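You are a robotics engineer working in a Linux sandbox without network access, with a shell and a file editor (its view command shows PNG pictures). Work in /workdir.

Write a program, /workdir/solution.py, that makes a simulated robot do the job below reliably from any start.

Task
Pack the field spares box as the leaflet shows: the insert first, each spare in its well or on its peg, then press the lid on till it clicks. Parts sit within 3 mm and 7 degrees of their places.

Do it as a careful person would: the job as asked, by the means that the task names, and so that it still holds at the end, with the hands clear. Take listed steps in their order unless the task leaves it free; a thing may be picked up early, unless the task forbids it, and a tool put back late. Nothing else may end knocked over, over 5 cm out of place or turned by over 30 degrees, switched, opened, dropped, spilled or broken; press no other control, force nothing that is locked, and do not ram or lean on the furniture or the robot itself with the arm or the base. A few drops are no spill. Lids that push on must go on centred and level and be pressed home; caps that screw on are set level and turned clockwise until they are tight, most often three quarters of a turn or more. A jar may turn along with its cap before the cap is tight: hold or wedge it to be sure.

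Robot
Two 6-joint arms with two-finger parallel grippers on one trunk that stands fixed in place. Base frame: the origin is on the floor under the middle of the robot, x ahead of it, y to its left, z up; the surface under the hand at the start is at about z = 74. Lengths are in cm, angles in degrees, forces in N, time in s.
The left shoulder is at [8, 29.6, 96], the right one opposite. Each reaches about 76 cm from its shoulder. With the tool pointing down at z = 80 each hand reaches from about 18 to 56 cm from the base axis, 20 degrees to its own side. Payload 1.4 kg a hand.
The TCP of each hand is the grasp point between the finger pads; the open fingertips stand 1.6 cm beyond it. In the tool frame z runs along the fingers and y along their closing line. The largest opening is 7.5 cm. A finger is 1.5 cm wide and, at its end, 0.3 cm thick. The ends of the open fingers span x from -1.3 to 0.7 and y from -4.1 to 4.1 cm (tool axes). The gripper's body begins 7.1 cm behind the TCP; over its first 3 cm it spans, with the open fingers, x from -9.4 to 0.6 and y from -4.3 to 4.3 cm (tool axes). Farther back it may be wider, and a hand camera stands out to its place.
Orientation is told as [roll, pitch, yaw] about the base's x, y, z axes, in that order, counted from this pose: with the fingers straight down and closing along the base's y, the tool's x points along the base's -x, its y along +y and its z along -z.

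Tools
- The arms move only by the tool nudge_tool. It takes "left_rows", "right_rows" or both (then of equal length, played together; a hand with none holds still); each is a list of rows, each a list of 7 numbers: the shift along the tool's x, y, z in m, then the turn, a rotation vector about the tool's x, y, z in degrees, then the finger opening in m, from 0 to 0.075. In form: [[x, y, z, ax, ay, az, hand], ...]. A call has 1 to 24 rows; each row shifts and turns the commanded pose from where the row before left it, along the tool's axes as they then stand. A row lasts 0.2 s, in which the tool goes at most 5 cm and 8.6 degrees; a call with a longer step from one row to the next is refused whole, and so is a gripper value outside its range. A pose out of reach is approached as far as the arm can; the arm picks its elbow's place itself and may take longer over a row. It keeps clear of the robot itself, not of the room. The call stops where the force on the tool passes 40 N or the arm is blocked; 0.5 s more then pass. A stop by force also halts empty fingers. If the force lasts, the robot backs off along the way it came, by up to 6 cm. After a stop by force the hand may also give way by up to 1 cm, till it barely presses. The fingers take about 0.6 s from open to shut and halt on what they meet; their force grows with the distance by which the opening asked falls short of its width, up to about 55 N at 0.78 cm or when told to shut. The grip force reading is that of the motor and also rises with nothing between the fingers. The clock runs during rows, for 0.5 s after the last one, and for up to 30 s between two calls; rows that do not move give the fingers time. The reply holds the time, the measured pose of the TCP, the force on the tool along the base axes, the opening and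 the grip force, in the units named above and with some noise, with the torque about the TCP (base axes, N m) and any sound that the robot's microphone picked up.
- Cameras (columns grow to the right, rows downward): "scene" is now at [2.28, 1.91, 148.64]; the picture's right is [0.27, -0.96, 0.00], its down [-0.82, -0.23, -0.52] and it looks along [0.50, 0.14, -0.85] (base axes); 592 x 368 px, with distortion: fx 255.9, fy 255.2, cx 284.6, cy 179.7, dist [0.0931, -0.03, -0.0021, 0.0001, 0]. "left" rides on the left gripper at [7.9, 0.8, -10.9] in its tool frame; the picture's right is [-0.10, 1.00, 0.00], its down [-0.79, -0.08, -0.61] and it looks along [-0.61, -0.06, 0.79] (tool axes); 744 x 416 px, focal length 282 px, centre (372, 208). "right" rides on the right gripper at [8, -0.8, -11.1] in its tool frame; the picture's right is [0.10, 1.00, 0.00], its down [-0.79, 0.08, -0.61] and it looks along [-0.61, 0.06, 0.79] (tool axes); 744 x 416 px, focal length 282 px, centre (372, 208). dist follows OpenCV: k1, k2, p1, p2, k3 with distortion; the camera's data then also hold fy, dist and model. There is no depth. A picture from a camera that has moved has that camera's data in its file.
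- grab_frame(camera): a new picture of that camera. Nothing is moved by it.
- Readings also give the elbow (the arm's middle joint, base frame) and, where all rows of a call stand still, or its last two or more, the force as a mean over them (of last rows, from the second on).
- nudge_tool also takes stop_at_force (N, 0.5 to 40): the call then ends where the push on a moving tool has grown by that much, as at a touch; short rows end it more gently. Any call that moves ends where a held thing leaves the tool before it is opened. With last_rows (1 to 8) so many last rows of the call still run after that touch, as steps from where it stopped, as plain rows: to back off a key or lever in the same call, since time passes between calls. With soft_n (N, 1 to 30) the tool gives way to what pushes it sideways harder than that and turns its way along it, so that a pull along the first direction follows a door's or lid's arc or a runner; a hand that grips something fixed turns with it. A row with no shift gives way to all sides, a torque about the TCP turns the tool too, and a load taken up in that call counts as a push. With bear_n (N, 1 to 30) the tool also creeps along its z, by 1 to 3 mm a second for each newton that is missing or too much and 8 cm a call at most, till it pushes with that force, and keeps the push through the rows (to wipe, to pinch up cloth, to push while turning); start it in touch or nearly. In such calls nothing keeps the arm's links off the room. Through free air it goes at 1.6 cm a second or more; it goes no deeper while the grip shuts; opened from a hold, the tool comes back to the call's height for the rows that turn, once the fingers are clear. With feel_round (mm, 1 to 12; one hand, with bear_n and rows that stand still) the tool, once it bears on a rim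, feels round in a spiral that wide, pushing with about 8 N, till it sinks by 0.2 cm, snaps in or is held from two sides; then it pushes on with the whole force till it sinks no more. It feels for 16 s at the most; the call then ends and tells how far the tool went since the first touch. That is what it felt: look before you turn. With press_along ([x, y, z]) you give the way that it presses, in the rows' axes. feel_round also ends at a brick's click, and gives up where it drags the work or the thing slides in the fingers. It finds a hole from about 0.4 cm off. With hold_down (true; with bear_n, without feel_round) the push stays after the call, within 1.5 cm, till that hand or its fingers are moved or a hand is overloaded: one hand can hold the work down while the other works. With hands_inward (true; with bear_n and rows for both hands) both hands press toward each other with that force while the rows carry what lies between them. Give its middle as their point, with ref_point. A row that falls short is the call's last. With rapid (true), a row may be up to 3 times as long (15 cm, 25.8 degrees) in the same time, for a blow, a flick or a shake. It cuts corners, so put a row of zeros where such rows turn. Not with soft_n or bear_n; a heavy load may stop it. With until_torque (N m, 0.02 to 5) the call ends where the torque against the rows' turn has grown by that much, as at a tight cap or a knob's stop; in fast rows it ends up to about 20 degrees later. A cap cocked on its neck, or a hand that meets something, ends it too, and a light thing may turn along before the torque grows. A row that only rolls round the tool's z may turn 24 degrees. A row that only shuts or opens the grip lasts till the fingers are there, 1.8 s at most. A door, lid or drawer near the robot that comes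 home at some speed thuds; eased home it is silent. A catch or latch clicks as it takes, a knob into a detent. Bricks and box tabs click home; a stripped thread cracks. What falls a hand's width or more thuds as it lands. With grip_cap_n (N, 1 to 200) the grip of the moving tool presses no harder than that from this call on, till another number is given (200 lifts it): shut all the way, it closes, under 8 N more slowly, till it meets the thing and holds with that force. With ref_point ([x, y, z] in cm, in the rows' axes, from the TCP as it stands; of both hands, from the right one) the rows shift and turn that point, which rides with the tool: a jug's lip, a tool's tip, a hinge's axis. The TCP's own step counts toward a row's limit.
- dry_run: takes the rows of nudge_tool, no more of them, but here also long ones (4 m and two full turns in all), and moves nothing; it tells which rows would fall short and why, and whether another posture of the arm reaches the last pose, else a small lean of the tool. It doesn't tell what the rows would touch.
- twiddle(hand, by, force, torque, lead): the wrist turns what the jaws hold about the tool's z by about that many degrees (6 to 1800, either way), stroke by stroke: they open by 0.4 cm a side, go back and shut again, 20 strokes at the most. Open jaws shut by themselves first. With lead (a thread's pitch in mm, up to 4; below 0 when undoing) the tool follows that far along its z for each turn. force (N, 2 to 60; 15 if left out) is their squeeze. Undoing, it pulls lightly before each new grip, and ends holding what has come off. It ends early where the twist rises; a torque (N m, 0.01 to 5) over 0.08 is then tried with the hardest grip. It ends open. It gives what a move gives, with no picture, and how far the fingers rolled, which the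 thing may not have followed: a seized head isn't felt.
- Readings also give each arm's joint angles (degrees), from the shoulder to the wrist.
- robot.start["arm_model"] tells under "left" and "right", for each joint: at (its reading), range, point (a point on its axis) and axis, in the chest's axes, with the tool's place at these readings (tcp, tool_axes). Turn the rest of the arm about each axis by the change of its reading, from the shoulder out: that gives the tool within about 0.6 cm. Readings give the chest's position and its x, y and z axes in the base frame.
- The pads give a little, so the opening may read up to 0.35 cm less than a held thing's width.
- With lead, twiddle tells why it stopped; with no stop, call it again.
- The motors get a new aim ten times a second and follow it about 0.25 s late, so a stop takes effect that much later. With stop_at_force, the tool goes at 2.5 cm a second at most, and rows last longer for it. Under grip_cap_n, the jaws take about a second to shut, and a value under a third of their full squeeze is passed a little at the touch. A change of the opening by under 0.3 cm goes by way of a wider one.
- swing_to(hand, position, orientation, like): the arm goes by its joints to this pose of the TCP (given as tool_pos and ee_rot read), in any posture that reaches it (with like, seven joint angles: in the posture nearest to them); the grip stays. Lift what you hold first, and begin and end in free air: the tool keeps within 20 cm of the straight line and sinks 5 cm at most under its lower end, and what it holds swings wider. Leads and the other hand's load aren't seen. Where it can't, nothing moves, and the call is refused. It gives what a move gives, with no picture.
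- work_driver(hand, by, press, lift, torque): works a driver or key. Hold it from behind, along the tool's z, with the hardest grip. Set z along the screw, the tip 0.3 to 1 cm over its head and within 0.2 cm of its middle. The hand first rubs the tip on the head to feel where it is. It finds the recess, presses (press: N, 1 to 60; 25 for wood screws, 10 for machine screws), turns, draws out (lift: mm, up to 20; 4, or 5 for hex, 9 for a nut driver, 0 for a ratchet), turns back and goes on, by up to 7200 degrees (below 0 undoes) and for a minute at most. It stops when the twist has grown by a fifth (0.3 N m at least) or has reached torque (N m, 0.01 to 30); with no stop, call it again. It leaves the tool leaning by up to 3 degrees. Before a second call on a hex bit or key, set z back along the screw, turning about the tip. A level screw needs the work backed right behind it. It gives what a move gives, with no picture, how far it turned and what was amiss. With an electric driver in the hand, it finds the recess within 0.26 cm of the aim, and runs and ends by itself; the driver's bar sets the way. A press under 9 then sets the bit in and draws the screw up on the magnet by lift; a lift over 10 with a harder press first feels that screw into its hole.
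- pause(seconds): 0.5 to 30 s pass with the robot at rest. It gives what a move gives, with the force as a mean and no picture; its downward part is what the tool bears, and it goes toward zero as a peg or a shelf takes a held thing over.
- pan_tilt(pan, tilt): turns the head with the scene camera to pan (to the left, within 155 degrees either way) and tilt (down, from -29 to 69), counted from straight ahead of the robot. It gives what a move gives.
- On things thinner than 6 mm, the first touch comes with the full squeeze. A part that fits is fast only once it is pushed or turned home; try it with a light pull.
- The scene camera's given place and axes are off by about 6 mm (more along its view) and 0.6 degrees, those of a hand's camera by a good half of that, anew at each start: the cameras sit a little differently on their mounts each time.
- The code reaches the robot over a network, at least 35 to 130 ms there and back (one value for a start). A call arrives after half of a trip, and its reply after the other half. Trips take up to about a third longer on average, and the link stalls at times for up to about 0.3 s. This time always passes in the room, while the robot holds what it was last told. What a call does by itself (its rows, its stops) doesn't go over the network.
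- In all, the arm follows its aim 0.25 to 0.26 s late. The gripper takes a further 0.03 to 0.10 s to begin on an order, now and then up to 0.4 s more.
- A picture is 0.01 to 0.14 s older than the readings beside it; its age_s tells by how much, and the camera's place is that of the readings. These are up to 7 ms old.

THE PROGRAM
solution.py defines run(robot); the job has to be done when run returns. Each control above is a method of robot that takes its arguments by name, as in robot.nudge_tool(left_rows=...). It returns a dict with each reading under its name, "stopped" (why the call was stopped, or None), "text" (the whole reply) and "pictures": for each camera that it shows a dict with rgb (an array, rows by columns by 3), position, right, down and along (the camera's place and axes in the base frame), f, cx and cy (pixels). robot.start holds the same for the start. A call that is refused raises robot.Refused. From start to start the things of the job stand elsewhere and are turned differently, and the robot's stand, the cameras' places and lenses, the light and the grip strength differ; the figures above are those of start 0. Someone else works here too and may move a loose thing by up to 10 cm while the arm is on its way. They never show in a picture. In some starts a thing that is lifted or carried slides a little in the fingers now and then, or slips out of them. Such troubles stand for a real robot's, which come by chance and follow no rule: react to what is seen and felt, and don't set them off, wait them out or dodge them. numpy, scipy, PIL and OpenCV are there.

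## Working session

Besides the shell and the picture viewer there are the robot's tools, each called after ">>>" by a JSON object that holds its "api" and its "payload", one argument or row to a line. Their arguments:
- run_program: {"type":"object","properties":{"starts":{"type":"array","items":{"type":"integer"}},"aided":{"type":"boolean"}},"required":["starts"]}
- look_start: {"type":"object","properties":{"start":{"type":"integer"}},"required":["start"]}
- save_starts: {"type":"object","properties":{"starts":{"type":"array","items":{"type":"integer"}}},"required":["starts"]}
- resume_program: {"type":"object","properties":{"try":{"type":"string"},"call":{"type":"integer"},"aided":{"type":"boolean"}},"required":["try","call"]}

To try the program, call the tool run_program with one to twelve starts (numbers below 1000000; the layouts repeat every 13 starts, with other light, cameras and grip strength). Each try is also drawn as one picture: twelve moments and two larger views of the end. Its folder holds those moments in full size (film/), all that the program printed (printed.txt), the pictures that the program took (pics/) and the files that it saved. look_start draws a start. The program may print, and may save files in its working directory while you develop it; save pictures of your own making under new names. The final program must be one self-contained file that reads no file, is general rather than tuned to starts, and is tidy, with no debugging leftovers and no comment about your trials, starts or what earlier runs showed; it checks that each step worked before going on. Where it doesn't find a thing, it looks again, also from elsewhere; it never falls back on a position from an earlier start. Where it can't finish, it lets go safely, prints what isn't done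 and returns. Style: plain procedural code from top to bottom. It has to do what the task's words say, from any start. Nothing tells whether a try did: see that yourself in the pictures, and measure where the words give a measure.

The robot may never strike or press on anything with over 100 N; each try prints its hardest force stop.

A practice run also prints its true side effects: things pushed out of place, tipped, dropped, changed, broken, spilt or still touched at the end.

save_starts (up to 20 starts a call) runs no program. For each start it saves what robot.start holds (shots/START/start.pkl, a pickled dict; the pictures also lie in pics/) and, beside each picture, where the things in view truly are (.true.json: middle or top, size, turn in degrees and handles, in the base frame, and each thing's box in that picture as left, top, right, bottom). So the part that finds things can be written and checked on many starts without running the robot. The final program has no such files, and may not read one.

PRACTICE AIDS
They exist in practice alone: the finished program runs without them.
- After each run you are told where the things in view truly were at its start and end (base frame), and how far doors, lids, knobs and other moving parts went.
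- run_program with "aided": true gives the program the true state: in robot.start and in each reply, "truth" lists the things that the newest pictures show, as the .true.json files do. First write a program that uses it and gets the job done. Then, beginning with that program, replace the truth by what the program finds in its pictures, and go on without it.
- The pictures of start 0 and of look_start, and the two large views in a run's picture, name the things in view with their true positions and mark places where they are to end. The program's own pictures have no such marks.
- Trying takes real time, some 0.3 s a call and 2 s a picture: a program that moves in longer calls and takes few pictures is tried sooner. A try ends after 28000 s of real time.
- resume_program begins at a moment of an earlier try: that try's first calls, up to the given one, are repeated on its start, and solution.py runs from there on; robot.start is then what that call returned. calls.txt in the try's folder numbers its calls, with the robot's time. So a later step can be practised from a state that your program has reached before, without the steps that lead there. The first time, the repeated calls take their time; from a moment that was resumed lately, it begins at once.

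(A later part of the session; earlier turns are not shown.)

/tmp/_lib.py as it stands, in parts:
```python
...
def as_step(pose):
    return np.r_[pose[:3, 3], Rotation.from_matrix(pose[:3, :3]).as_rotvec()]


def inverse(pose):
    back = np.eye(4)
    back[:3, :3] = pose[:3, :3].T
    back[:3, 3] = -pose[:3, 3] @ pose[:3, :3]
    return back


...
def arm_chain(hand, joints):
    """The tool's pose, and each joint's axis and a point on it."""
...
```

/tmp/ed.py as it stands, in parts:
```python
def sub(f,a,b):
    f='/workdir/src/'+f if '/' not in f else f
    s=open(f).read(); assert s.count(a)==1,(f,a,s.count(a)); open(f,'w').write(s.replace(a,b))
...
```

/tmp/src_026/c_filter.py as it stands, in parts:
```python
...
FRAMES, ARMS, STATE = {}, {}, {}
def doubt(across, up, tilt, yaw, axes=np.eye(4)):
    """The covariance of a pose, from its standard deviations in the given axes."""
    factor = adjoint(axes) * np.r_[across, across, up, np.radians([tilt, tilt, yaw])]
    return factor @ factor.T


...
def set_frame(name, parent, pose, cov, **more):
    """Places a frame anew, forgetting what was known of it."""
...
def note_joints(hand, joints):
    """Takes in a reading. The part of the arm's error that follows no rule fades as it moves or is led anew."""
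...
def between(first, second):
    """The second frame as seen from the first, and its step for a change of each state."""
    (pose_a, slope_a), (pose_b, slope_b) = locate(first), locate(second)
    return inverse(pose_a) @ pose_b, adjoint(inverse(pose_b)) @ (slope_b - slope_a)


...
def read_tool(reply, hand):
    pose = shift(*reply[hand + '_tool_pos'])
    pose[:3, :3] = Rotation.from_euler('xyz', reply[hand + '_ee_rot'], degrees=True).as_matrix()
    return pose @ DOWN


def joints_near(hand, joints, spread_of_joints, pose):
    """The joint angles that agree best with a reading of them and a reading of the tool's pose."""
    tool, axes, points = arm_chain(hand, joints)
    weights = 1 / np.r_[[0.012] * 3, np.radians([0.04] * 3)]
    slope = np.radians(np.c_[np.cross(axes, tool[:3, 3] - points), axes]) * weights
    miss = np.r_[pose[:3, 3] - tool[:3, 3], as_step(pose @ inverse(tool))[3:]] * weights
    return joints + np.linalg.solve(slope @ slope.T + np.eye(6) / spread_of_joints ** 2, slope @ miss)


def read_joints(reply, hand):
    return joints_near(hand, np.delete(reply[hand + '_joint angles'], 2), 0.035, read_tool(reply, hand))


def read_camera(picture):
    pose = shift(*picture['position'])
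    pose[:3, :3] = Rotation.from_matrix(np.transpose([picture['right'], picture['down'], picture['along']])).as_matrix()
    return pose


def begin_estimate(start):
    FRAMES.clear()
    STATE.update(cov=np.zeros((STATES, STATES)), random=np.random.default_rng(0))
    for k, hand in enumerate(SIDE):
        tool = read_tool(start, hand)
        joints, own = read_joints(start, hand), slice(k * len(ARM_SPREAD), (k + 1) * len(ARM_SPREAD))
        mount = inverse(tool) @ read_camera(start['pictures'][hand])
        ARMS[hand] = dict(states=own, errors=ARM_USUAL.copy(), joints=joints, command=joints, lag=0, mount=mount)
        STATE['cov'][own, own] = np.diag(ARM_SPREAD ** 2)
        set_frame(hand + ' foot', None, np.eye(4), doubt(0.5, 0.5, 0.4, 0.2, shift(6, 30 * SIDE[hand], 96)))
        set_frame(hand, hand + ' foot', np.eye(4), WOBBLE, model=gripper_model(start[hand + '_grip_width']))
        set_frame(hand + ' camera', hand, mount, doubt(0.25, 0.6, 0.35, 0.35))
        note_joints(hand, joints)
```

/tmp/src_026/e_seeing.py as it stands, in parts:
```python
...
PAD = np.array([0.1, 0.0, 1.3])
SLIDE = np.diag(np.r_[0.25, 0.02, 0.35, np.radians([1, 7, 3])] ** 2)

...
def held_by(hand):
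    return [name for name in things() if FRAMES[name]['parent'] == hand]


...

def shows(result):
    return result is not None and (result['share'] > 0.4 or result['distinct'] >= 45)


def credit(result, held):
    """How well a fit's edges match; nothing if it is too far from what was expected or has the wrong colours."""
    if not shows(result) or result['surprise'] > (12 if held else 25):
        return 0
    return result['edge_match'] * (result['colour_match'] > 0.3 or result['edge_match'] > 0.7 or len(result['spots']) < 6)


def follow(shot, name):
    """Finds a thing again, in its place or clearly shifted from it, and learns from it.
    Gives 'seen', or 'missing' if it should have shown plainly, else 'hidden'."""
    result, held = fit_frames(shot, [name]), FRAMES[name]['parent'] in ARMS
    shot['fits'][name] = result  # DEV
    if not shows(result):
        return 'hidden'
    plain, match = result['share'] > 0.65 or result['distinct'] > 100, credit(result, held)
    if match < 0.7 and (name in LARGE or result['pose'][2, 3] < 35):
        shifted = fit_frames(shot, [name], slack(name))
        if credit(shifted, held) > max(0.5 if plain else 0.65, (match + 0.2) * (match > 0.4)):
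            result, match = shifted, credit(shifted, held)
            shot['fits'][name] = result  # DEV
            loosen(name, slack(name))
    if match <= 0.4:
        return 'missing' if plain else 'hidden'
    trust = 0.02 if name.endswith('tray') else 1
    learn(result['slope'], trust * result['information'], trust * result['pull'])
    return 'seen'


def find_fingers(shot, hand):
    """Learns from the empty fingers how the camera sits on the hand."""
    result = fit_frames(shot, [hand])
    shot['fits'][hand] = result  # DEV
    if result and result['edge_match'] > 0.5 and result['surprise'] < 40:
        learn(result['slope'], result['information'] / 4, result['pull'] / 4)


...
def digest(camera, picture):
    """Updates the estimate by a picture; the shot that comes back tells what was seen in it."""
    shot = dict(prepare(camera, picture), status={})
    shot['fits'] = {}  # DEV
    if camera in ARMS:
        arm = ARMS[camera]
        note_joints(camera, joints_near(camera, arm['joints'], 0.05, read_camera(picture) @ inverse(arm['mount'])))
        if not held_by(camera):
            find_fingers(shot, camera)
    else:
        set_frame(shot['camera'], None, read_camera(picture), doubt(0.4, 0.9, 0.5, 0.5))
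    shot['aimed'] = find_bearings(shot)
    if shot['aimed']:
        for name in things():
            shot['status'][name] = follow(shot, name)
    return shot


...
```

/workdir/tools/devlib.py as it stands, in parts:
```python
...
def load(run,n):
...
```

```bash
cd /workdir; cat tools/dev.py tools/sum.py tools/creep.py tools/mk.sh /tmp/ed.py; ls runs; df -h . | tail -1
```

```text
# ---- development harness (not part of the final program)
import pickle,time,os
np.set_printoptions(precision=2,suppress=True,linewidth=190)
DEV=dict(n=0,log=[],truth=None,t0=time.time())
KIND={'field spares box':'box','moulded insert':'insert','starter cord reel':'reel','fuel filter':'filter','mixing oil shot':'oil','gear grease pot':'pot','fuel primer':'primer','rim sprocket':'sprocket','long cover nut':'nut','spares box lid':'lid'}
def say(*a): print(f"[{DEV['n']} {STATE['reply']['clock']:.0f}s]" if 'reply' in STATE else '',*a,flush=True)
class Spy:
    def __init__(s,robot): s.r=robot; s.start=robot.start; s.Refused=robot.Refused
    def __getattr__(s,k):
        def call(**kw):
            r=getattr(s.r,k)(**kw); DEV['n']+=1
            if r.get('truth'): DEV['truth']=r['truth']
            DEV['log'].append((DEV['n'],k,kw,{a:b for a,b in r.items() if a!='pictures'},{h:ARMS[h]['command'].copy() for h in ARMS}))
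            if r.get('stopped') or any(w in r.get('text','').lower() for w in('click','heard','thud','sound','out of reach','crack')): say('TEXT',r.get('stopped'),[l for l in r['text'].split('\n') if not l.startswith(('left_','right_','chest','head','clock','left joints','right joints'))])
            return r
        return call
_digest=digest
def snapshot(): return dict(FRAMES={n:{k:v for k,v in f.items() if k!='model'} for n,f in FRAMES.items()},ARMS=ARMS,STATE={k:v for k,v in STATE.items() if k not in('shots',)},n=DEV['n'])
def restore(d):
    FRAMES.clear(); FRAMES.update(d['FRAMES']); ARMS.update(d['ARMS']); STATE.update(d['STATE']); DEV['n']=d['n']
    for n,f in FRAMES.items():
        if 'kind' in f: f['model']=MODELS[f['kind']]
        if n in ARMS: f['model']=gripper_model(ARMS[n].get('width',7.5))
def digest(camera,picture):
    os.makedirs('dev',exist_ok=True)
    s=snapshot(); s['STATE']=dict(s['STATE']); k=2*len(ARM_SPREAD)+6*len(FRAMES); s['STATE']['cov']=STATE['cov'][:k,:k]; s['STATE'].pop('reply',None)
    pickle.dump(dict(s,camera=camera,picture=picture,truth=DEV['truth']),open(f"dev/{DEV['n']:04d}.pkl",'wb'))
    shot=_digest(camera,picture)
    say('look',camera,' '.join(f"{n[:3]}{'' if shot['status'].get(n,'seen')=='seen' else '?!'}:{f['edge_match']*10:.0f}{min(9,f['colour_match']*10):.0f}/{f['surprise']:.0f}" for n,f in shot['fits'].items() if f and shot['status'].get(n)!='hidden' and not n.endswith('tray')))
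    return shot
def checkpoint(tag): pickle.dump(snapshot(),open(f"cp_{DEV['n']}_{tag}.pkl",'wb')); say('CHECKPOINT',tag)
def dump(): pickle.dump(DEV['log'],open('calls.pkl','wb'))
def place_truth(truth):
    seen={}
    for t in truth:
        k=KIND.get(t['name'],t['name'])
        if k in MODELS:
            seen[k]=seen.get(k,0)+1; n=k if k not in('nut','filter') else f'{k} {seen[k]}'
            if n not in FRAMES: set_frame(n,None,shift(*t['centre'][:2],t['foot_top_z'][0])@turn('z',t['yaw']),doubt(.3,.03 if k in('box','insert','lid') else .2,.1,2),model=MODELS[k],kind=k,lost=False)
def true_of(name):
    c=where(name)[:3,3]; T=[t for t in DEV['truth'] or [] if KIND.get(t['name'],t['name'])==FRAMES[name]['kind']]
    if T: t=min(T,key=lambda t:np.hypot(*(t['centre'][:2]-c[:2]))); return f"true {t['centre'][:2]} z{t['foot_top_z'][0]} yaw{t['yaw']} tilt{t['tilt']} | est {c} yaw{heading(where(name)):.1f} tilt{lean(where(name)):.1f}"
    return f"est {c} yaw{heading(where(name)):.1f} tilt{lean(where(name)):.1f}"
def note(tag,name,plan,lift=None):
    h=plan['hand']; deg=[10,10,10,57.3,57.3,57.3]; R=STATE['reply']
    if tag=='plan': say('=====',name,h,plan['tilt'],plan['style'][0],f"cost {plan['cost']:.1f} open {plan['opening']:.1f}",plan['source'][:3,3],'->',plan['parent'],plan['target'][:3,3])
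    elif tag=='grasp': say(tag,as_step(inverse(where(name)@plan['pick'])@where(h))*deg,true_of(name))
    elif tag=='gripped': say(tag,ARMS[h]['width'],plan['width'],R[h+'_gripper_force'])
    elif tag=='lifted': say(tag,as_step(plan['pick']@FRAMES[name]['pose'])*deg,true_of(name))
    elif tag=='rests': say(tag,as_step(inverse(plan['goal'])@FRAMES[name]['pose'])*deg,true_of(name))
    else:
        g=(np.eye(4) if lift is None else lift)@goal_of(name,plan); o=as_step(where(name)@inverse(g)); o[:3]=where(name)[:3,3]-g[:3,3]
        say(tag,f'miss {misalignment(name,plan,g)*10:.2f}' if lift is not None else '',o*deg,'lag',ARMS[h]['command']-link_angles(h),*(['F',R[h+'_wrist_force']] if tag[:2] in('di','pr','pu') else []),true_of(name) if tag in('pushed','pressed') else '')
_take_up=take_up
def take_up(shot,name,c):
    _take_up(shot,name,c); say('FOUND',name,f"{c['rating']:.2f}",true_of(name) if DEV['truth'] else where(name)[:3,3])
_run=run
def main(robot): _run(robot)
def run(robot):
    try: DEV['truth']=robot.start.get('truth'); main(Spy(robot))
    finally: dump()
_check_contents=check_contents
def check_contents(robot):
    _check_contents(robot)
    T=[t for t in DEV['truth'] or [] if t['name'] in KIND]; ins=[t for t in T if t['name']=='moulded insert']
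    if ins:
        I=inverse(shift(*ins[0]['centre'][:2],ins[0]['foot_top_z'][0])@turn('z',ins[0]['yaw'])); o=[]
        for t in T:
            k=KIND[t['name']]
            if k in('box','insert','lid'): o.append(f"{k} z{t['foot_top_z'][0]} t{t['tilt']}"); continue
            p=carry(I,np.r_[t['centre'][:2],t['foot_top_z'][0]]); e=min(np.hypot(p[0]-s[1],p[1]-s[2]) for s in SEATS if s[0]==k)
            o.append(f"{k} {e*10:.1f}mm z{p[2]:.1f} t{t['tilt']}")
        say('CONTENTS',', '.join(o))
import sys,re
for run in sys.argv[1:]:
    print('##',run); cur=None; rows=[]
    for l in open(f'/workdir/runs/{run}/printed.txt'):
        m=re.match(r'\[(\d+) (\d+)s\] (\S+)(.*)',l)
        if m and m[3]=='=====':
            t=re.match(r' (.*?) (left|right) (-?\d+) (\d+) cost (\S+) open \S+ \[\s*(\S+)\s+(\S+)\s+\S+\s*\] -> (\w+)',m[4])
            cur=dict(h=f"{m[1]:>4} {t[1]} {t[2][0]}{t[3]} c{t[5]} ({float(t[6]):.0f},{float(t[7]):.0f})>{t[8][:3]}",n=int(m[1]),l=0,d=0,x=[]); rows.append(cur)
        elif cur is None:
            if not m: print(l.strip()[:150])
        elif m and m[3]=='lined': cur['l']+=1
        elif m and m[3]=='dipped': cur['d']+=1
        elif m and m[3]=='gripped': cur['h']+=' w'+m[4].split()[0]
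        elif m and m[3]=='TEXT': cur['x'].append(re.sub(r'; the commanded pose.*','',m[4].replace('None','').strip())[:70])
        elif m and m[3]=='FOUND': cur['x'].append('FOUND'+' '.join(m[4].split()[:3]))
        elif not m: cur['x'].append(re.sub(r'Setback with the [^:]*:','!!',l.strip())[:90])
        if m: last=int(m[1])
    for a,b in zip(rows,rows[1:]+[dict(n=last)]): print(a['h'],f"calls {b['n']-a['n']}",f"L{a['l']} D{a['d']}" if a['l'] else '',' | '.join(a['x']))
import sys,re
for run in sys.argv[1:]:
    out=[]
    for l in open(f'/workdir/runs/{run}/printed.txt'):
        w=l.split()
        if len(w)>3 and w[2]=='=====': name=w[3][:3]
        if len(w)>3 and w[2]=='release': out.append([name,float(w[3])/2,0,0])
        if len(w)>3 and w[2]=='creep' and out: out[-1][2]=max(out[-1][2],abs(float(w[3]))); out[-1][3]+=1
    print(run,' '.join(f"{n}:{m*10:.0f}/{r*10:.1f}({k})" for n,r,m,k in out))
#!/bin/bash
# mk.sh [extra files...]: builds solution.py from src plus development files
cd /workdir; cat src/[a-z]_*.py "$@" > solution.py; python3 -c "import ast;ast.parse(open('solution.py').read())" && wc -l solution.py
def sub(f,a,b):
    f='/workdir/src/'+f if '/' not in f else f
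    s=open(f).read(); assert s.count(a)==1,(f,a,s.count(a)); open(f,'w').write(s.replace(a,b))
def between(f,a,b,new):
    f='/workdir/src/'+f if '/' not in f else f
    s=open(f).read(); assert s.count(a)==1,(f,a,s.count(a)); i=s.index(a); j=s.index(b,i+1) if b else len(s); open(f,'w').write(s[:i]+new+s[j:])
002_start1
003_start1
004_start1
005_start1
005_start5
006_start1
006_start5
007_start5
008_start1
009_start1
010_start0
010_start10
010_start11
010_start12
010_start14
010_start2
010_start3
010_start4
010_start6
010_start7
010_start8
010_start9
011_start12
011_start4
012_start4
013_start12
013_start4
014_start12
014_start4
015_start12
015_start4
016_start0
017_start0
017_start4
018_start0
019_start0
019_start4
020_start0
020_start2
021_start0
021_start4
022_start0
023_start0
024_start1
024_start9
025_start1
026_start20
026_start24
/dev/vda        252G  6.5G   75G   8% /
```

```bash
cd /workdir; export OMP_NUM_THREADS=1 OPENBLAS_NUM_THREADS=1; python3 - <<'E'
import pickle
L=pickle.load(open('runs/026_start24/calls.pkl','rb'))
for n,k,kw,r,c in L:
    if k=='grab_frame':
        print(n,k,kw,{a:(b if a!='truth' else '...') for a,b in r.items()}); break
for n,k,kw,r,c in L[20:22]:
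    print(n,k,{a:(b if a!='truth' else '...') for a,b in r.items()})
E
cat tools/replay.py; cat tools/devlib.py | head -50
```

```text
10 grab_frame {'camera': 'scene'} {'stopped': None, 'text': 'taken', 'taken': '', 'truth': '...'}
21 swing_to {'stopped': None, 'text': 'clock: 79.4\nleft_tool_pos: [52.2, 18.86, 90.23]\nleft_ee_rot: [0.1, -16.5, -13.2]\nleft_wrist_force: [-5.6, 0.5, -1.2]\nleft_moment: [0.01, 0.03, -0.06]\nleft_grip_width: 7.5\nleft_gripper_force: 0.1\nleft_joint angles: [13.6, 42.1, 0.0, 64.0, 57.4, 90.3, 0.4]\nleft_elbow: [25.21, 25.39, 115.6]\nright_tool_pos: [22.6, -47.68, 96.07]\nright_ee_rot: [0.8, -6.0, -26.7]\nright_wrist_force: [2.3, -1.5, 0.7]\nright_moment: [-0.04, 0.01, -0.04]\nright_grip_width: 7.5\nright_gripper_force: 0.1\nright_joint angles: [-45.3, -2.2, 0.0, 110.4, 66.4, 87.4, -18.5]\nright_elbow: [6.7, -30.7, 122.4]\nchest position: [-0.0, 0.01, 96.02]\nchest axes: [[1.0, 0.0, 0.0], [0.0, 1.0, 0.0], [0.0, 0.0, 1.0]]\nhead pan, tilt: [12.0, 56.0]', 'clock': 79.4, 'left_tool_pos': [52.2, 18.86, 90.23], 'left_ee_rot': [0.1, -16.5, -13.2], 'left_wrist_force': [-5.6, 0.5, -1.2], 'left_moment': [0.01, 0.03, -0.06], 'left_grip_width': 7.5, 'left_gripper_force': 0.1, 'left_joint angles': [13.6, 42.1, 0.0, 64.0, 57.4, 90.3, 0.4], 'left_elbow': [25.21, 25.39, 115.6], 'right_tool_pos': [22.6, -47.68, 96.07], 'right_ee_rot': [0.8, -6.0, -26.7], 'right_wrist_force': [2.3, -1.5, 0.7], 'right_moment': [-0.04, 0.01, -0.04], 'right_grip_width': 7.5, 'right_gripper_force': 0.1, 'right_joint angles': [-45.3, -2.2, 0.0, 110.4, 66.4, 87.4, -18.5], 'right_elbow': [6.7, -30.7, 122.4], 'chest position': [-0.0, 0.01, 96.02], 'chest axes': [[1.0, 0.0, 0.0], [0.0, 1.0, 0.0], [0.0, 0.0, 1.0]], 'head pan, tilt': [12.0, 56.0], 'truth': '...'}
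22 grab_frame {'stopped': None, 'text': 'taken', 'taken': '', 'truth': '...'}
exec(open('/workdir/tools/devlib.py').read())
import re
if os.environ.get('X'): exec(os.environ['X'])
run=sys.argv[1]; END=int(sys.argv[2]) if len(sys.argv)>2 else 9999
L=pickle.load(open(f'runs/{run}/calls.pkl','rb')); EV={}
for l in open(f'runs/{run}/printed.txt'):
    m=re.match(r'\[(\d+) \d+s\] (=====|gripped|dipped|pushed|lined|grasp|rests)(.*)',l)
    if m: EV.setdefault(int(m[1]),[]).append((m[2],m[3]))
snap=lambda n: pickle.load(open(f'runs/{run}/dev/{n:04d}.pkl','rb'))
s0=snap(devs(run)[0]); begin_estimate(pickle.load(open('shots/0/start.pkl','rb')))
for h in SIDE:
    ARMS[h].update(mount=s0['ARMS'][h]['mount'],opening=7.5,load=0); FRAMES[h+' camera']['pose']=ARMS[h]['mount']
STATE['clicks']=0; name=None; hand=None; OUT=[]; rel={}
def err(truth,name,ref):
    H=dict(box=5.8,insert=4.0,lid=2.7,pot=3.2,oil=4.0,reel=3.1,primer=3.1,filter=3.7,nut=1.6,sprocket=1.3); out=[]
    for k in (name,ref):
        c=carry(where(k),np.array([0,0,H[kind_of(k)]/2])); T=[t for t in truth if KIND.get(t['name'])==kind_of(k)]
        if not T: return None
        out.append(c-min(T,key=lambda t:np.linalg.norm(t['centre']-c))['centre'])
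    return (out[0]-out[1])*10
for n,k,kw,r,cmd in L:
    if n>END: break
    for h in SIDE: ARMS[h]['command']=cmd[h]
    if k=='grab_frame':
        d=snap(n)
        for t,f in d['FRAMES'].items():
            if 'kind' not in f: continue
            if f.get('lost'):
                if not is_lost(t): lose(t)
            elif is_lost(t) or (t in rel):
                p=f['pose'].copy()
                if f['parent'] is None:
                    if t in rel: p[:2,3]=where(t)[:2,3]
                    elif 'box' in FRAMES: p[:2,3]+=where('box')[:2,3]-d['FRAMES']['box']['pose'][:2,3]
                    cov=doubt(.2 if t in rel else .5,.04,.1,3,room_axes(p))
                else: cov=doubt(0.06, 0.1, 0.4, 0.4) if t in LARGE else doubt(0.04, 0.05, 1, 8); unsettle_box()
                set_frame(t,f['parent'],p,cov,model=MODELS[f['kind']],kind=f['kind'],lost=False); rel.pop(t,None)
        shot=digest(d['camera'],d['picture']); truth=d['truth']
    else:
        take_reply(r)
        for h in SIDE:
            if h+'_rows' in kw:
                ARMS[h]['opening']=kw[h+'_rows'][-1][6]*100
                if ARMS[h]['opening']>0:
                    for t in held_by(h): rehang(t,None); rel[t]=1
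    for e,txt in EV.get(n,[]):
        if e=='=====':
            m=re.match(r' (.*?) (left|right) (-?\d+) ',txt); name,hand=m[1],m[2]; OUT.append(dict(name=name,tilt=m[3],n=n,e=[],dip=[],st=''))
        if e=='gripped': take_hold(name,hand) if 'take_hold' in globals() else (loosen(name, doubt(0.1, 0.02, 1.5, 12 if name[:3] == 'nut' else 2)),rehang(name,hand))
        if e=='dipped':
            par,seat,depth=seat_of(name); h=(where(name)[2,3]-(where(par)@seat)[2,3]-depth)*10
            if h>-2: OUT[-1]['dip'].append(h)
            unsettle_box()
        if e=='lined':
            x=err(truth,name,seat_of(name)[0]); OUT[-1]['st']+=shot['status'].get(name,'-')[0]
            if x is not None: OUT[-1]['e'].append(x)
for o in OUT:
    if o['e']: print(o['n'],o['name'],o['tilt'],len(o['e']),'mean',np.mean(o['e'],0),'sd',np.std(o['e'],0),'touch',np.round(o['dip'],1)[:6],o['st'][:12])
exec(open('/workdir/tools/lib.py').read())
def load(run,n):
    d=pickle.load(open(f'runs/{run}/dev/{n:04d}.pkl','rb'))
    FRAMES.clear(); FRAMES.update(d['FRAMES']); ARMS.update(d['ARMS']); STATE.update(d['STATE'])
    c=np.zeros((STATES,STATES)); k=len(STATE['cov']); c[:k,:k]=STATE['cov']; STATE['cov']=c
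    for n,f in FRAMES.items():
        if 'kind' in f: f['model']=MODELS[f['kind']]
        if n in ARMS: f['model']=gripper_model(ARMS[n].get('width',7.5))
    for a in ARMS.values(): a.setdefault('lag',a['command']-a['joints'])
    return d
def devs(run): return sorted(int(os.path.basename(f)[:4]) for f in glob.glob(f'runs/{run}/dev/*.pkl'))
def crop_at(shot,name,fits,half=60,s=4):
    c=project(shot,carry(between(shot['camera'],name)[0],FRAMES[name]['model']['middle']))
    im=draw(shot,fits,s); im=cv2.copyMakeBorder(im,half*s,half*s,half*s,half*s,0)
    x,y=np.clip(c,0,[743,415]).astype(int)*s
    return im[y:y+2*half*s,x:x+2*half*s].copy()
```

```bash
cd /workdir; export OMP_NUM_THREADS=1 OPENBLAS_NUM_THREADS=1; cat > /tmp/e27.py <<'E'
exec(open('/tmp/ed.py').read())
sub('e_seeing.py','''    if camera in ARMS:
        arm = ARMS[camera]
        note_joints(camera, joints_near(camera, arm['joints'], 0.05, read_camera(picture) @ inverse(arm['mount'])))
        if not held_by(camera):
            find_fingers(shot, camera)
    else:
        set_frame(shot['camera'], None, read_camera(picture), doubt(0.4, 0.9, 0.5, 0.5))
''','''    if camera not in ARMS:
        set_frame(shot['camera'], None, read_camera(picture), doubt(0.4, 0.9, 0.5, 0.5))
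    elif not held_by(camera):
        find_fingers(shot, camera)
''')
between('c_filter.py','def joints_near(','def read_camera(','''def read_joints(reply, hand):
    """The joint angles that agree best with the coarse reading of them and with the reading of the tool's pose."""
    joints, pose = np.delete(reply[hand + '_joint angles'], 2), read_tool(reply, hand)
    tool, axes, points = arm_chain(hand, joints)
    weights = 1 / np.r_[[0.012] * 3, np.radians([0.04] * 3)]
    slope = np.radians(np.c_[np.cross(axes, tool[:3, 3] - points), axes]) * weights
    miss = np.r_[pose[:3, 3] - tool[:3, 3], as_step(pose @ inverse(tool))[3:]] * weights
    return joints + np.linalg.solve(slope @ slope.T + np.eye(6) / 0.035 ** 2, slope @ miss)


''')
sub('c_filter.py',"command=joints, lag=0, mount=mount)","command=joints, lag=0)")
sub('e_seeing.py',"SLIDE = np.diag(np.r_[0.25, 0.02, 0.35,","SLIDE = np.diag(np.r_[0.35, 0.02, 0.6,")
E
python3 /tmp/e27.py; sed -i "s/ARMS\[h\].update(mount=s0\['ARMS'\]\[h\]\['mount'\],opening=7.5,load=0); FRAMES\[h+' camera'\]\['pose'\]=ARMS\[h\]\['mount'\]/ARMS[h].update(opening=7.5,load=0); FRAMES[h+' camera']['pose']=s0['FRAMES'][h+' camera']['pose']/" tools/replay.py; cat tools/lib.py | head -20; grep -n "reel" runs/026_start24/printed.txt | head; python3 tools/sum.py 026_start24 026_start20; python3 tools/creep.py 026_start24 026_start20
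```

```text
import glob,pickle,sys,time,os
os.chdir('/workdir')
_src=''.join(open(f).read() for f in sorted(glob.glob('src/[a-x]_*.py')))
open('/tmp/_lib.py','w').write(_src)
exec(compile(_src,'/tmp/_lib.py','exec'))
sys.path.insert(0,'/workdir/tools')
from sheet import sheet
np.set_printoptions(precision=2,suppress=True,linewidth=190)
KIND={'field spares box':'box','moulded insert':'insert','starter cord reel':'reel','fuel filter':'filter','mixing oil shot':'oil','gear grease pot':'pot','fuel primer':'primer','rim sprocket':'sprocket','long cover nut':'nut','spares box lid':'lid'}
def truth_things(truth):
    out={}
    for t in truth:
        if t['name'] in KIND:
            k=KIND[t['name']]; n=k if k not in('nut','filter') else k+(' 2' if k+' 1' in out else ' 1')
            out[n]=(k,shift(t['centre'][0],t['centre'][1],t['foot_top_z'][0])@turn('z',t['yaw']),t)
    return out
def cmd_pose(c):
    T=shift(*c[0]); T[:3,:3]=c[1]; return T
def replay_state(d):
    for h in SIDE:
10:[14 44s] FOUND reel 1.22 true [48.5, -28.1] z74.0 yaw-76.0 tilt0 | est [ 49.03 -29.07  74.03] yaw6.8 tilt0.0
162:[331 541s] ===== reel right 24 0 cost 7.0 open 6.4 [ 48.32 -29.42  73.98] -> insert [39.77  5.86 74.71]
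545:[1349 1711s] CONTENTS box z74.0 t0, insert z74.4 t0, reel 0.6mm z0.3 t0, filter 0.8mm z0.3 t0, filter 0.6mm z0.3 t0, oil 0.7mm z0.3 t0, pot 1.3mm z0.3 t0, primer 0.7mm z0.3 t0, sprocket 0.3mm z1.5 t0, nut 0.8mm z1.5 t0, nut 0.7mm z1.5 t0, lid z74.4 t0
## 026_start24
  34 insert l0 c1.8 (51,38)>box w0.97 calls 59  !! it is not in the fingers as it should be
  93 insert l8 c2.0 (51,38)>box w0.97 calls 54 L1 D1 
 147 pot r24 c4.7 (53,-14)>Non w3.5 calls 55  
 202 pot l-8 c1.3 (28,5)>ins w3.49 calls 61 L1 D1 
 263 oil l30 c7.1 (60,5)>ins w2.46 calls 68 L2 D1 
 331 reel r24 c7.0 (48,-29)>ins w4.07 calls 244 L15 D4 
 575 primer r53 c7.2 (71,-16)>Non w2.09 calls 50  
 625 primer l24 c1.9 (38,-5)>ins w2.07 calls 64 L1 D1 
 689 filter 1 l30 c4.5 (59,16)>ins w1.37 calls 62 L2 D1 
 751 filter 2 r59 c17.1 (70,1)>Non w1.39 calls 69  
 820 filter 2 l8 c4.3 (28,-9)>ins w1.39 calls 149 L7 D3 
 969 nut 1 r0 c7.0 (39,-22)>Non w1.6 calls 44  
1013 nut 1 l0 c4.2 (28,0)>ins w1.6 calls 85 L2 D1 
1098 nut 2 l30 c5.4 (39,-16)>ins w1.6 calls 75 L1 D1 
1173 sprocket r24 c7.1 (52,-9)>ins w3.16 calls 39  stopped in row 5 (right hand): the held thing left the tool | !! stopped in row 5 (right hand): the held thing left the tool; the commanded pose is now  | FOUNDsprocket 1.45 true
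1212 sprocket r30 c6.3 (51,-9)>Non w3.21 calls 35  
1247 sprocket l0 c2.7 (29,10)>ins w3.14 calls 38  stopped in row 3 (left hand): the held thing left the tool | !! stopped in row 3 (left hand): the held thing left the tool; the commanded pose is now t | FOUNDsprocket 1.46 true
1285 sprocket l8 c3.1 (29,11)>ins w3.21 calls 64 L1 D1 
1349 lid l36 c4.7 (65,39)>box w5.94 calls 78 L1 D1 ['heard: snap'] | The lid has clicked home.
## 026_start20
  23 insert l8 c2.1 (51,46)>box w3.35 calls 51 L1 D1 
  74 pot r0 c4.5 (44,-26)>Non w3.5 calls 48  
 122 pot l-8 c1.5 (28,-0)>ins calls 25  !! it is not where it was | FOUNDpot 1.38 true
 147 pot l0 c2.7 (31,8)>ins w3.5 calls 73 L1 D1 
 220 oil r42 c6.0 (61,-15)>Non w2.45 calls 47  
 267 oil l0 c2.1 (33,11)>ins w2.45 calls 89 L3 D1 
 356 reel l30 c6.7 (51,-0)>ins w4.08 calls 51 L1 D1 
 407 primer r53 c9.6 (68,-3)>Non w2.08 calls 54  
 461 primer l8 c2.4 (38,0)>ins w2.08 calls 89 L4 D1 
 550 filter 1 l51 c11.9 (71,6)>Non w1.4 calls 55  
 605 filter 1 l30 c5.0 (38,-1)>ins w1.38 calls 72 L1 D1 
 677 filter 2 l24 c6.7 (27,-16)>ins w1.38 calls 60 L1 D1 
 737 nut 1 l16 c4.4 (40,14)>ins w1.6 calls 61 L1 D1 
 798 nut 2 l0 c2.9 (44,7)>ins w1.6 calls 52 L1 D1 
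 850 sprocket l16 c4.8 (37,-12)>ins w3.15 calls 70 L2 D1 
 920 lid l36 c6.1 (65,46)>box w5.92 calls 97 L1 D1 ['heard: snap'] | The lid has clicked home.
026_start24 ins:2/10.0(5) ins:1/10.0(8) pot:1/10.0(7) pot:1/5.0(8) oil:3/3.5(8) ree:5/3.5(12) pri:1/10.0(2) pri:2/10.0(3) fil:1/5.0(7) fil:2/10.0(6) fil:2/5.0(8) nut:1/10.0(7) nut:1/3.5(5) nut:2/3.5(4) spr:2/10.0(4) spr:1/5.0(4) lid:3/7.5(3)
026_start20 ins:8/10.0(6) pot:1/10.0(7) pot:1/3.5(9) oil:2/10.0(8) oil:4/10.0(8) ree:4/3.5(6) pri:1/10.0(2) pri:3/10.0(3) fil:1/10.0(8) fil:1/8.0(9) fil:1/6.5(8) nut:0/3.5(7) nut:3/3.5(7) spr:1/3.5(4) lid:2/7.5(6)
```

```bash
cd /workdir; export OMP_NUM_THREADS=1 OPENBLAS_NUM_THREADS=1; cat > /tmp/e27b.py <<'E'
exec(open('/tmp/ed.py').read())
sub('e_seeing.py','''def shows(result):
    return result is not None and (result['share'] > 0.4 or result['distinct'] >= 45)''','''def shows(result, held):
    return result is not None and (result['share'] > 0.4 or result['distinct'] >= (20 if held else 45))''')
sub('e_seeing.py',"if not shows(result) or result['surprise']","if not shows(result, held) or result['surprise']")
sub('e_seeing.py',"    if not shows(result):\n","    if not shows(result, held):\n")
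E
python3 /tmp/e27b.py; (time python3 tools/replay.py 026_start24 > /tmp/r24.txt 2>&1) 2>&1 | grep real & (python3 tools/replay.py 026_start20 > /tmp/r20.txt 2>&1); wait; cat /tmp/r24.txt /tmp/r20.txt
```

```text
real	1m37.296s
93 insert 8 1 mean [-0.15 -0.14 -0.83] sd [0. 0. 0.] touch [] s
202 pot -8 1 mean [ 0.39  0.92 -0.01] sd [0. 0. 0.] touch [] s
263 oil 30 2 mean [-0.22 -0.15 -0.41] sd [0.3  0.25 0.09] touch [] ss
331 reel 24 15 mean [-0.03  0.42 -0.4 ] sd [0.36 0.2  0.28] touch [-0.2 -0.3 -0.8] ssssssssssss
625 primer 24 1 mean [ 0.22 -0.76 -0.16] sd [0. 0. 0.] touch [] s
689 filter 1 30 2 mean [-0.88 -0.57  0.28] sd [0.13 0.05 0.16] touch [] ss
820 filter 2 8 7 mean [ 0.48 -1.53 -1.25] sd [0.37 0.32 0.3 ] touch [-1.9 -1.4] sssssss
1013 nut 1 0 2 mean [-0.07 -0.29 -0.08] sd [0.33 0.14 0.01] touch [] ss
1098 nut 2 30 1 mean [ 0.46  0.45 -0.53] sd [0. 0. 0.] touch [] s
1285 sprocket 8 1 mean [ 0.45 -0.41 -0.07] sd [0. 0. 0.] touch [] s
1349 lid 36 1 mean [-0.36  0.17 -0.1 ] sd [0. 0. 0.] touch [] s
23 insert 8 1 mean [0.2  0.71 0.23] sd [0. 0. 0.] touch [] s
147 pot 0 1 mean [-0.24  0.25  0.2 ] sd [0. 0. 0.] touch [] s
267 oil 0 3 mean [-0.34 -0.66 -0.42] sd [0.31 0.18 0.45] touch [] sss
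356 reel 30 1 mean [ 0.46 -0.4   0.08] sd [0. 0. 0.] touch [] s
461 primer 8 4 mean [-0.14 -1.27  0.01] sd [0.2  0.32 0.26] touch [] hhhh
605 filter 1 30 1 mean [ 0.64 -0.56 -0.03] sd [0. 0. 0.] touch [] s
677 filter 2 24 1 mean [ 1.41 -1.35 -0.57] sd [0. 0. 0.] touch [] s
737 nut 1 16 1 mean [-0.34  0.16  0.34] sd [0. 0. 0.] touch [] s
798 nut 2 0 1 mean [ 0.52 -0.67 -0.24] sd [0. 0. 0.] touch [] s
850 sprocket 16 2 mean [ 0.31  0.56 -0.27] sd [0.17 0.12 0.06] touch [] ss
920 lid 36 1 mean [ 0.02 -0.52 -0.3 ] sd [0. 0. 0.] touch [] s
```

```bash
cd /workdir; export OMP_NUM_THREADS=1 OPENBLAS_NUM_THREADS=1; cat /tmp/t11.py; grep -n -A14 "release" runs/026_start24/printed.txt | sed -n '/\[55[0-9]/,+16p' | head -24; grep -A8 "release" runs/026_start20/printed.txt | head -12
```

```text
exec(open('/workdir/tools/devlib.py').read())
run,h,a,b=sys.argv[1],sys.argv[2],int(sys.argv[3]),int(sys.argv[4])
log=pickle.load(open(f'runs/{run}/calls.pkl','rb')); L={e[0]:e for e in log}
d=load(run,min(n for n in devs(run) if n>=b))
for k in range(a,b+1):
    if L[k][1]=='grab_frame': continue
    note_joints(h,read_joints(L[k][3],h)); T=where(h); q=link_angles(h)
    print(k,carry(T,PAD).round(2),'tilt',round(np.degrees(np.arccos(-T[2,2])),1),'cam z',carry(T,np.array([8,.8*SIDE[h],-11]))[2].round(2),'q',q.round(1),'lag',(L[k][4][h]-q).round(1),L[k][3][h+'_wrist_force'])
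    if k in (364,370,380):
        sp=hand_points(h,ARMS[h]['opening']); z=carry(T,sp[:,:3])[:,2]-sp[:,3]; o=np.argsort(z)[:4]; print('   LOW',T[2,:3].round(2),[(sp[i,:3].round(1).tolist(),z[i].round(2)) for i in o], 'corner',carry(T,np.array([[-9.4,4.3,-7.1],[-9.4,-4.3,-7.1]]))[:,2])
232:[558 757s] release 0.7000000000000002
233-[561 761s] creep -0.12 0.08
234-[562 762s] creep -0.11 0.04
235-[563 763s] creep 0.51 0.05
236-[564 764s] creep 0.52 0.08
237-[565 765s] creep -0.04 0.09
238-[566 766s] creep -0.06 0.50
239-[567 766s] creep 0.19 0.50
240-[568 767s] creep 0.17 0.31
241-[569 768s] creep 0.02 0.31
242-[570 769s] creep -0.02 0.67
243-[571 770s] creep -0.05 0.89
244-[572 771s] creep -0.22 1.05
245-[575 774s] look right rig:80/0 box:109/6 lid:109/1 ins:89/1 ree:99/2 oil:89/0 fil:89/0
246-[575 774s] rests [ 0.07 -0.36  0.45  0.43 -0.06  1.33] true [39.4, 6.8] z74.7 yaw39.0 tilt0 | est [39.52  5.64 74.73] yaw116.3 tilt0.4
--
258:[618 828s] release 2.0000000000000004
[64 133s] release 1.9999999999999996
[67 137s] creep -0.02 0.04
[68 138s] creep -0.01 0.04
[69 139s] creep -0.22 0.05
[70 140s] creep -0.13 0.03
[71 140s] creep 0.25 0.29
[72 141s] creep 0.75 0.71
[74 143s] look left lef:70/0 box:109/4 ins:88/3 ree:99/0 fil:79/1 nut:89/0
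[74 143s] rests [-1.28 -0.16 -0.11  0.13  0.04  0.03] true [54.9, 23.3] z74.4 yaw163.0 tilt0 | est [55.43 23.39 74.41] yaw162.5 tilt0.2
--
[110 196s] release 1.9999999999999996
[113 200s] creep 0.01 0.02
```

```bash
cd /workdir; export OMP_NUM_THREADS=1 OPENBLAS_NUM_THREADS=1; python3 /tmp/t11.py 026_start24 right 557 574; python3 /tmp/t11.py 026_start20 left 64 73
```

```text
557 [39.59  6.53 75.96] tilt 24.2 cam z 83.94 q [ 44.9  57.5  65.7  47.9  66.1 -69.4] lag [-0.3  2.   1.2 -0.6  0.1  0. ] [-1.5, -1.7, 7.5]
559 [39.73  6.46 76.17] tilt 24.2 cam z 84.13 q [ 44.7  57.3  65.6  48.1  66.  -69.4] lag [-0.4 -0.8  0.1  1.1  0.  -0.3] [-1.8, -1.9, 1.9]
560 [39.77  6.49 76.19] tilt 24.3 cam z 84.14 q [ 44.7  57.3  65.6  48.   66.  -69.4] lag [-0.4 -0.8  0.1  1.2  0.1 -0.4] [-0.7, -0.6, -0.2]
561 [39.94  6.39 76.23] tilt 24.3 cam z 84.19 q [ 44.5  57.3  65.6  48.   66.1 -69.5] lag [-0.6 -2.2  0.8  1.3  0.  -0.3] [1.8, 1.4, -0.8]
562 [39.95  6.37 76.27] tilt 24.3 cam z 84.22 q [ 44.5  57.2  65.6  48.1  66.  -69.5] lag [-0.6 -3.   1.6  1.2  0.1 -0.2] [2.5, 2.7, -1.7]
563 [39.52  5.86 76.33] tilt 24.1 cam z 84.33 q [ 44.4  56.1  67.4  47.9  66.1 -69.4] lag [-0.7 -2.7  0.4  1.4  0.  -0.3] [3.8, 4.6, -0.8]
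564 [39.52  5.74 76.18] tilt 24.0 cam z 84.18 q [ 44.3  56.3  67.6  47.8  66.1 -69.5] lag [-0.6  0.8 -0.9  1.4 -0.  -0.3] [-0.4, -0.3, 0.2]
565 [40.01  6.12 76.6 ] tilt 24.4 cam z 84.54 q [ 44.2  56.3  66.5  47.8  66.  -69.5] lag [-0.5  0.9 -0.8  1.4  0.1 -0.3] [-5.0, -2.9, 0.2]
566 [40.1   6.1  76.74] tilt 24.4 cam z 84.69 q [ 44.1  56.2  66.4  47.9  66.1 -69.5] lag [-0.4 -2.2  0.6  1.3  0.  -0.3] [3.2, 1.9, -0.4]
567 [39.54  6.26 76.58] tilt 24.2 cam z 84.56 q [ 44.7  56.2  66.8  48.   66.1 -69.4] lag [-0.1 -2.8  0.6  1.3 -0.  -0.4] [3.1, 2.6, -0.4]
568 [39.56  6.27 76.62] tilt 24.2 cam z 84.59 q [ 44.7  56.1  66.8  48.   66.1 -69.4] lag [ 0.  -3.1 -0.7  1.3 -0.  -0.4] [-0.4, -0.1, -0.6]
569 [39.67  6.4  77.  ] tilt 24.4 cam z 84.94 q [ 44.7  55.7  66.8  48.   66.1 -69.4] lag [ 0.2 -2.9 -0.9  1.3  0.  -0.4] [0.4, 1.6, -1.8]
570 [39.62  6.57 77.23] tilt 24.5 cam z 85.16 q [ 44.9  55.4  66.7  48.   66.1 -69.5] lag [ 0.2 -3.2  0.5  1.2  0.  -0.3] [2.4, 2.7, -1.4]
571 [39.63  6.63 77.42] tilt 24.5 cam z 85.35 q [ 45.   55.2  66.8  48.1  66.1 -69.5] lag [ 0.2 -3.6  0.9  1.2 -0.  -0.3] [2.4, 1.6, -0.9]
572 [40.04  6.59 78.54] tilt 24.9 cam z 86.41 q [ 44.6  53.6  67.2  48.   66.1 -69.5] lag [-0.7 -2.7  0.9  1.2 -0.  -0.3] [3.5, 3.6, -1.5]
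573 [39.72  6.24 82.57] tilt 24.5 cam z 90.5 q [ 44.5  51.2  62.2  56.8  66.1 -69.7] lag [-0.4 -2.5 -1.1  2.  -0.1 -0.8] [-0.3, 0.1, -2.1]
574 [39.56  6.06 83.71] tilt 24.2 cam z 91.69 q [ 44.5  51.1  59.6  60.3  66.1 -69.7] lag [-0.3 -2.7 -0.5  1.3 -0.  -0.7] [0.5, 0.8, -1.1]
65 [55.67 23.4  76.57] tilt 8.0 cam z 87.65 q [ 10.6  58.9  61.4  58.8  82.8 -99.2] lag [-0.  -0.3 -0.6  1.   0.  -0.1] [-0.6, 1.4, 1.2]
66 [55.67 23.4  76.57] tilt 8.0 cam z 87.65 q [ 10.6  58.9  61.4  58.8  82.8 -99.2] lag [-0.  -0.3 -0.6  1.   0.  -0.1] [1.2, 0.5, 0.1]
67 [55.63 23.25 76.63] tilt 8.1 cam z 87.7 q [ 10.7  58.9  61.4  59.   82.8 -99.1] lag [ 0.3 -1.9  0.2  0.9  0.1 -0.2] [3.7, -0.8, -0.6]
68 [55.62 23.13 76.66] tilt 8.1 cam z 87.73 q [ 10.9  58.9  61.3  59.1  82.8 -99.2] lag [ 0.2 -2.5  0.6  0.8  0.1 -0.1] [4.5, -0.4, -0.4]
69 [55.47 23.57 76.66] tilt 8.0 cam z 87.74 q [ 10.4  58.6  61.9  59.   82.8 -99.2] lag [-0.4 -2.8  0.3  0.9 -0.  -0.1] [4.8, -1.7, -0.6]
70 [55.6  23.62 76.95] tilt 8.0 cam z 88.03 q [ 10.3  58.2  62.   58.9  82.8 -99.2] lag [-0.4 -2.7 -1.8  0.9  0.  -0.1] [1.0, 0.0, -1.5]
71 [56.   23.59 77.39] tilt 7.9 cam z 88.5 q [ 10.3  58.   61.4  58.9  82.8 -99.2] lag [-0.4 -2.9 -1.2  0.9 -0.  -0.1] [1.2, -0.9, -1.1]
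72 [56.52 23.47 78.8 ] tilt 8.1 cam z 89.96 q [ 10.3  56.3  61.3  59.   82.8 -99.2] lag [-0.4 -2.2  0.3  0.9  0.  -0.1] [5.2, -1.5, -0.7]
73 [56.51 23.27 83.35] tilt 8.1 cam z 94.51 q [ 10.5  54.1  54.9  67.6  82.8 -99.3] lag [-0.2 -2.1 -1.5  2.1 -0.1 -0.2] [0.6, -0.1, -2.0]
```

```bash
cd /workdir; tools/mk.sh tools/dev.py; cp -r src /tmp/src_027
```

```text
2028 solution.py
```

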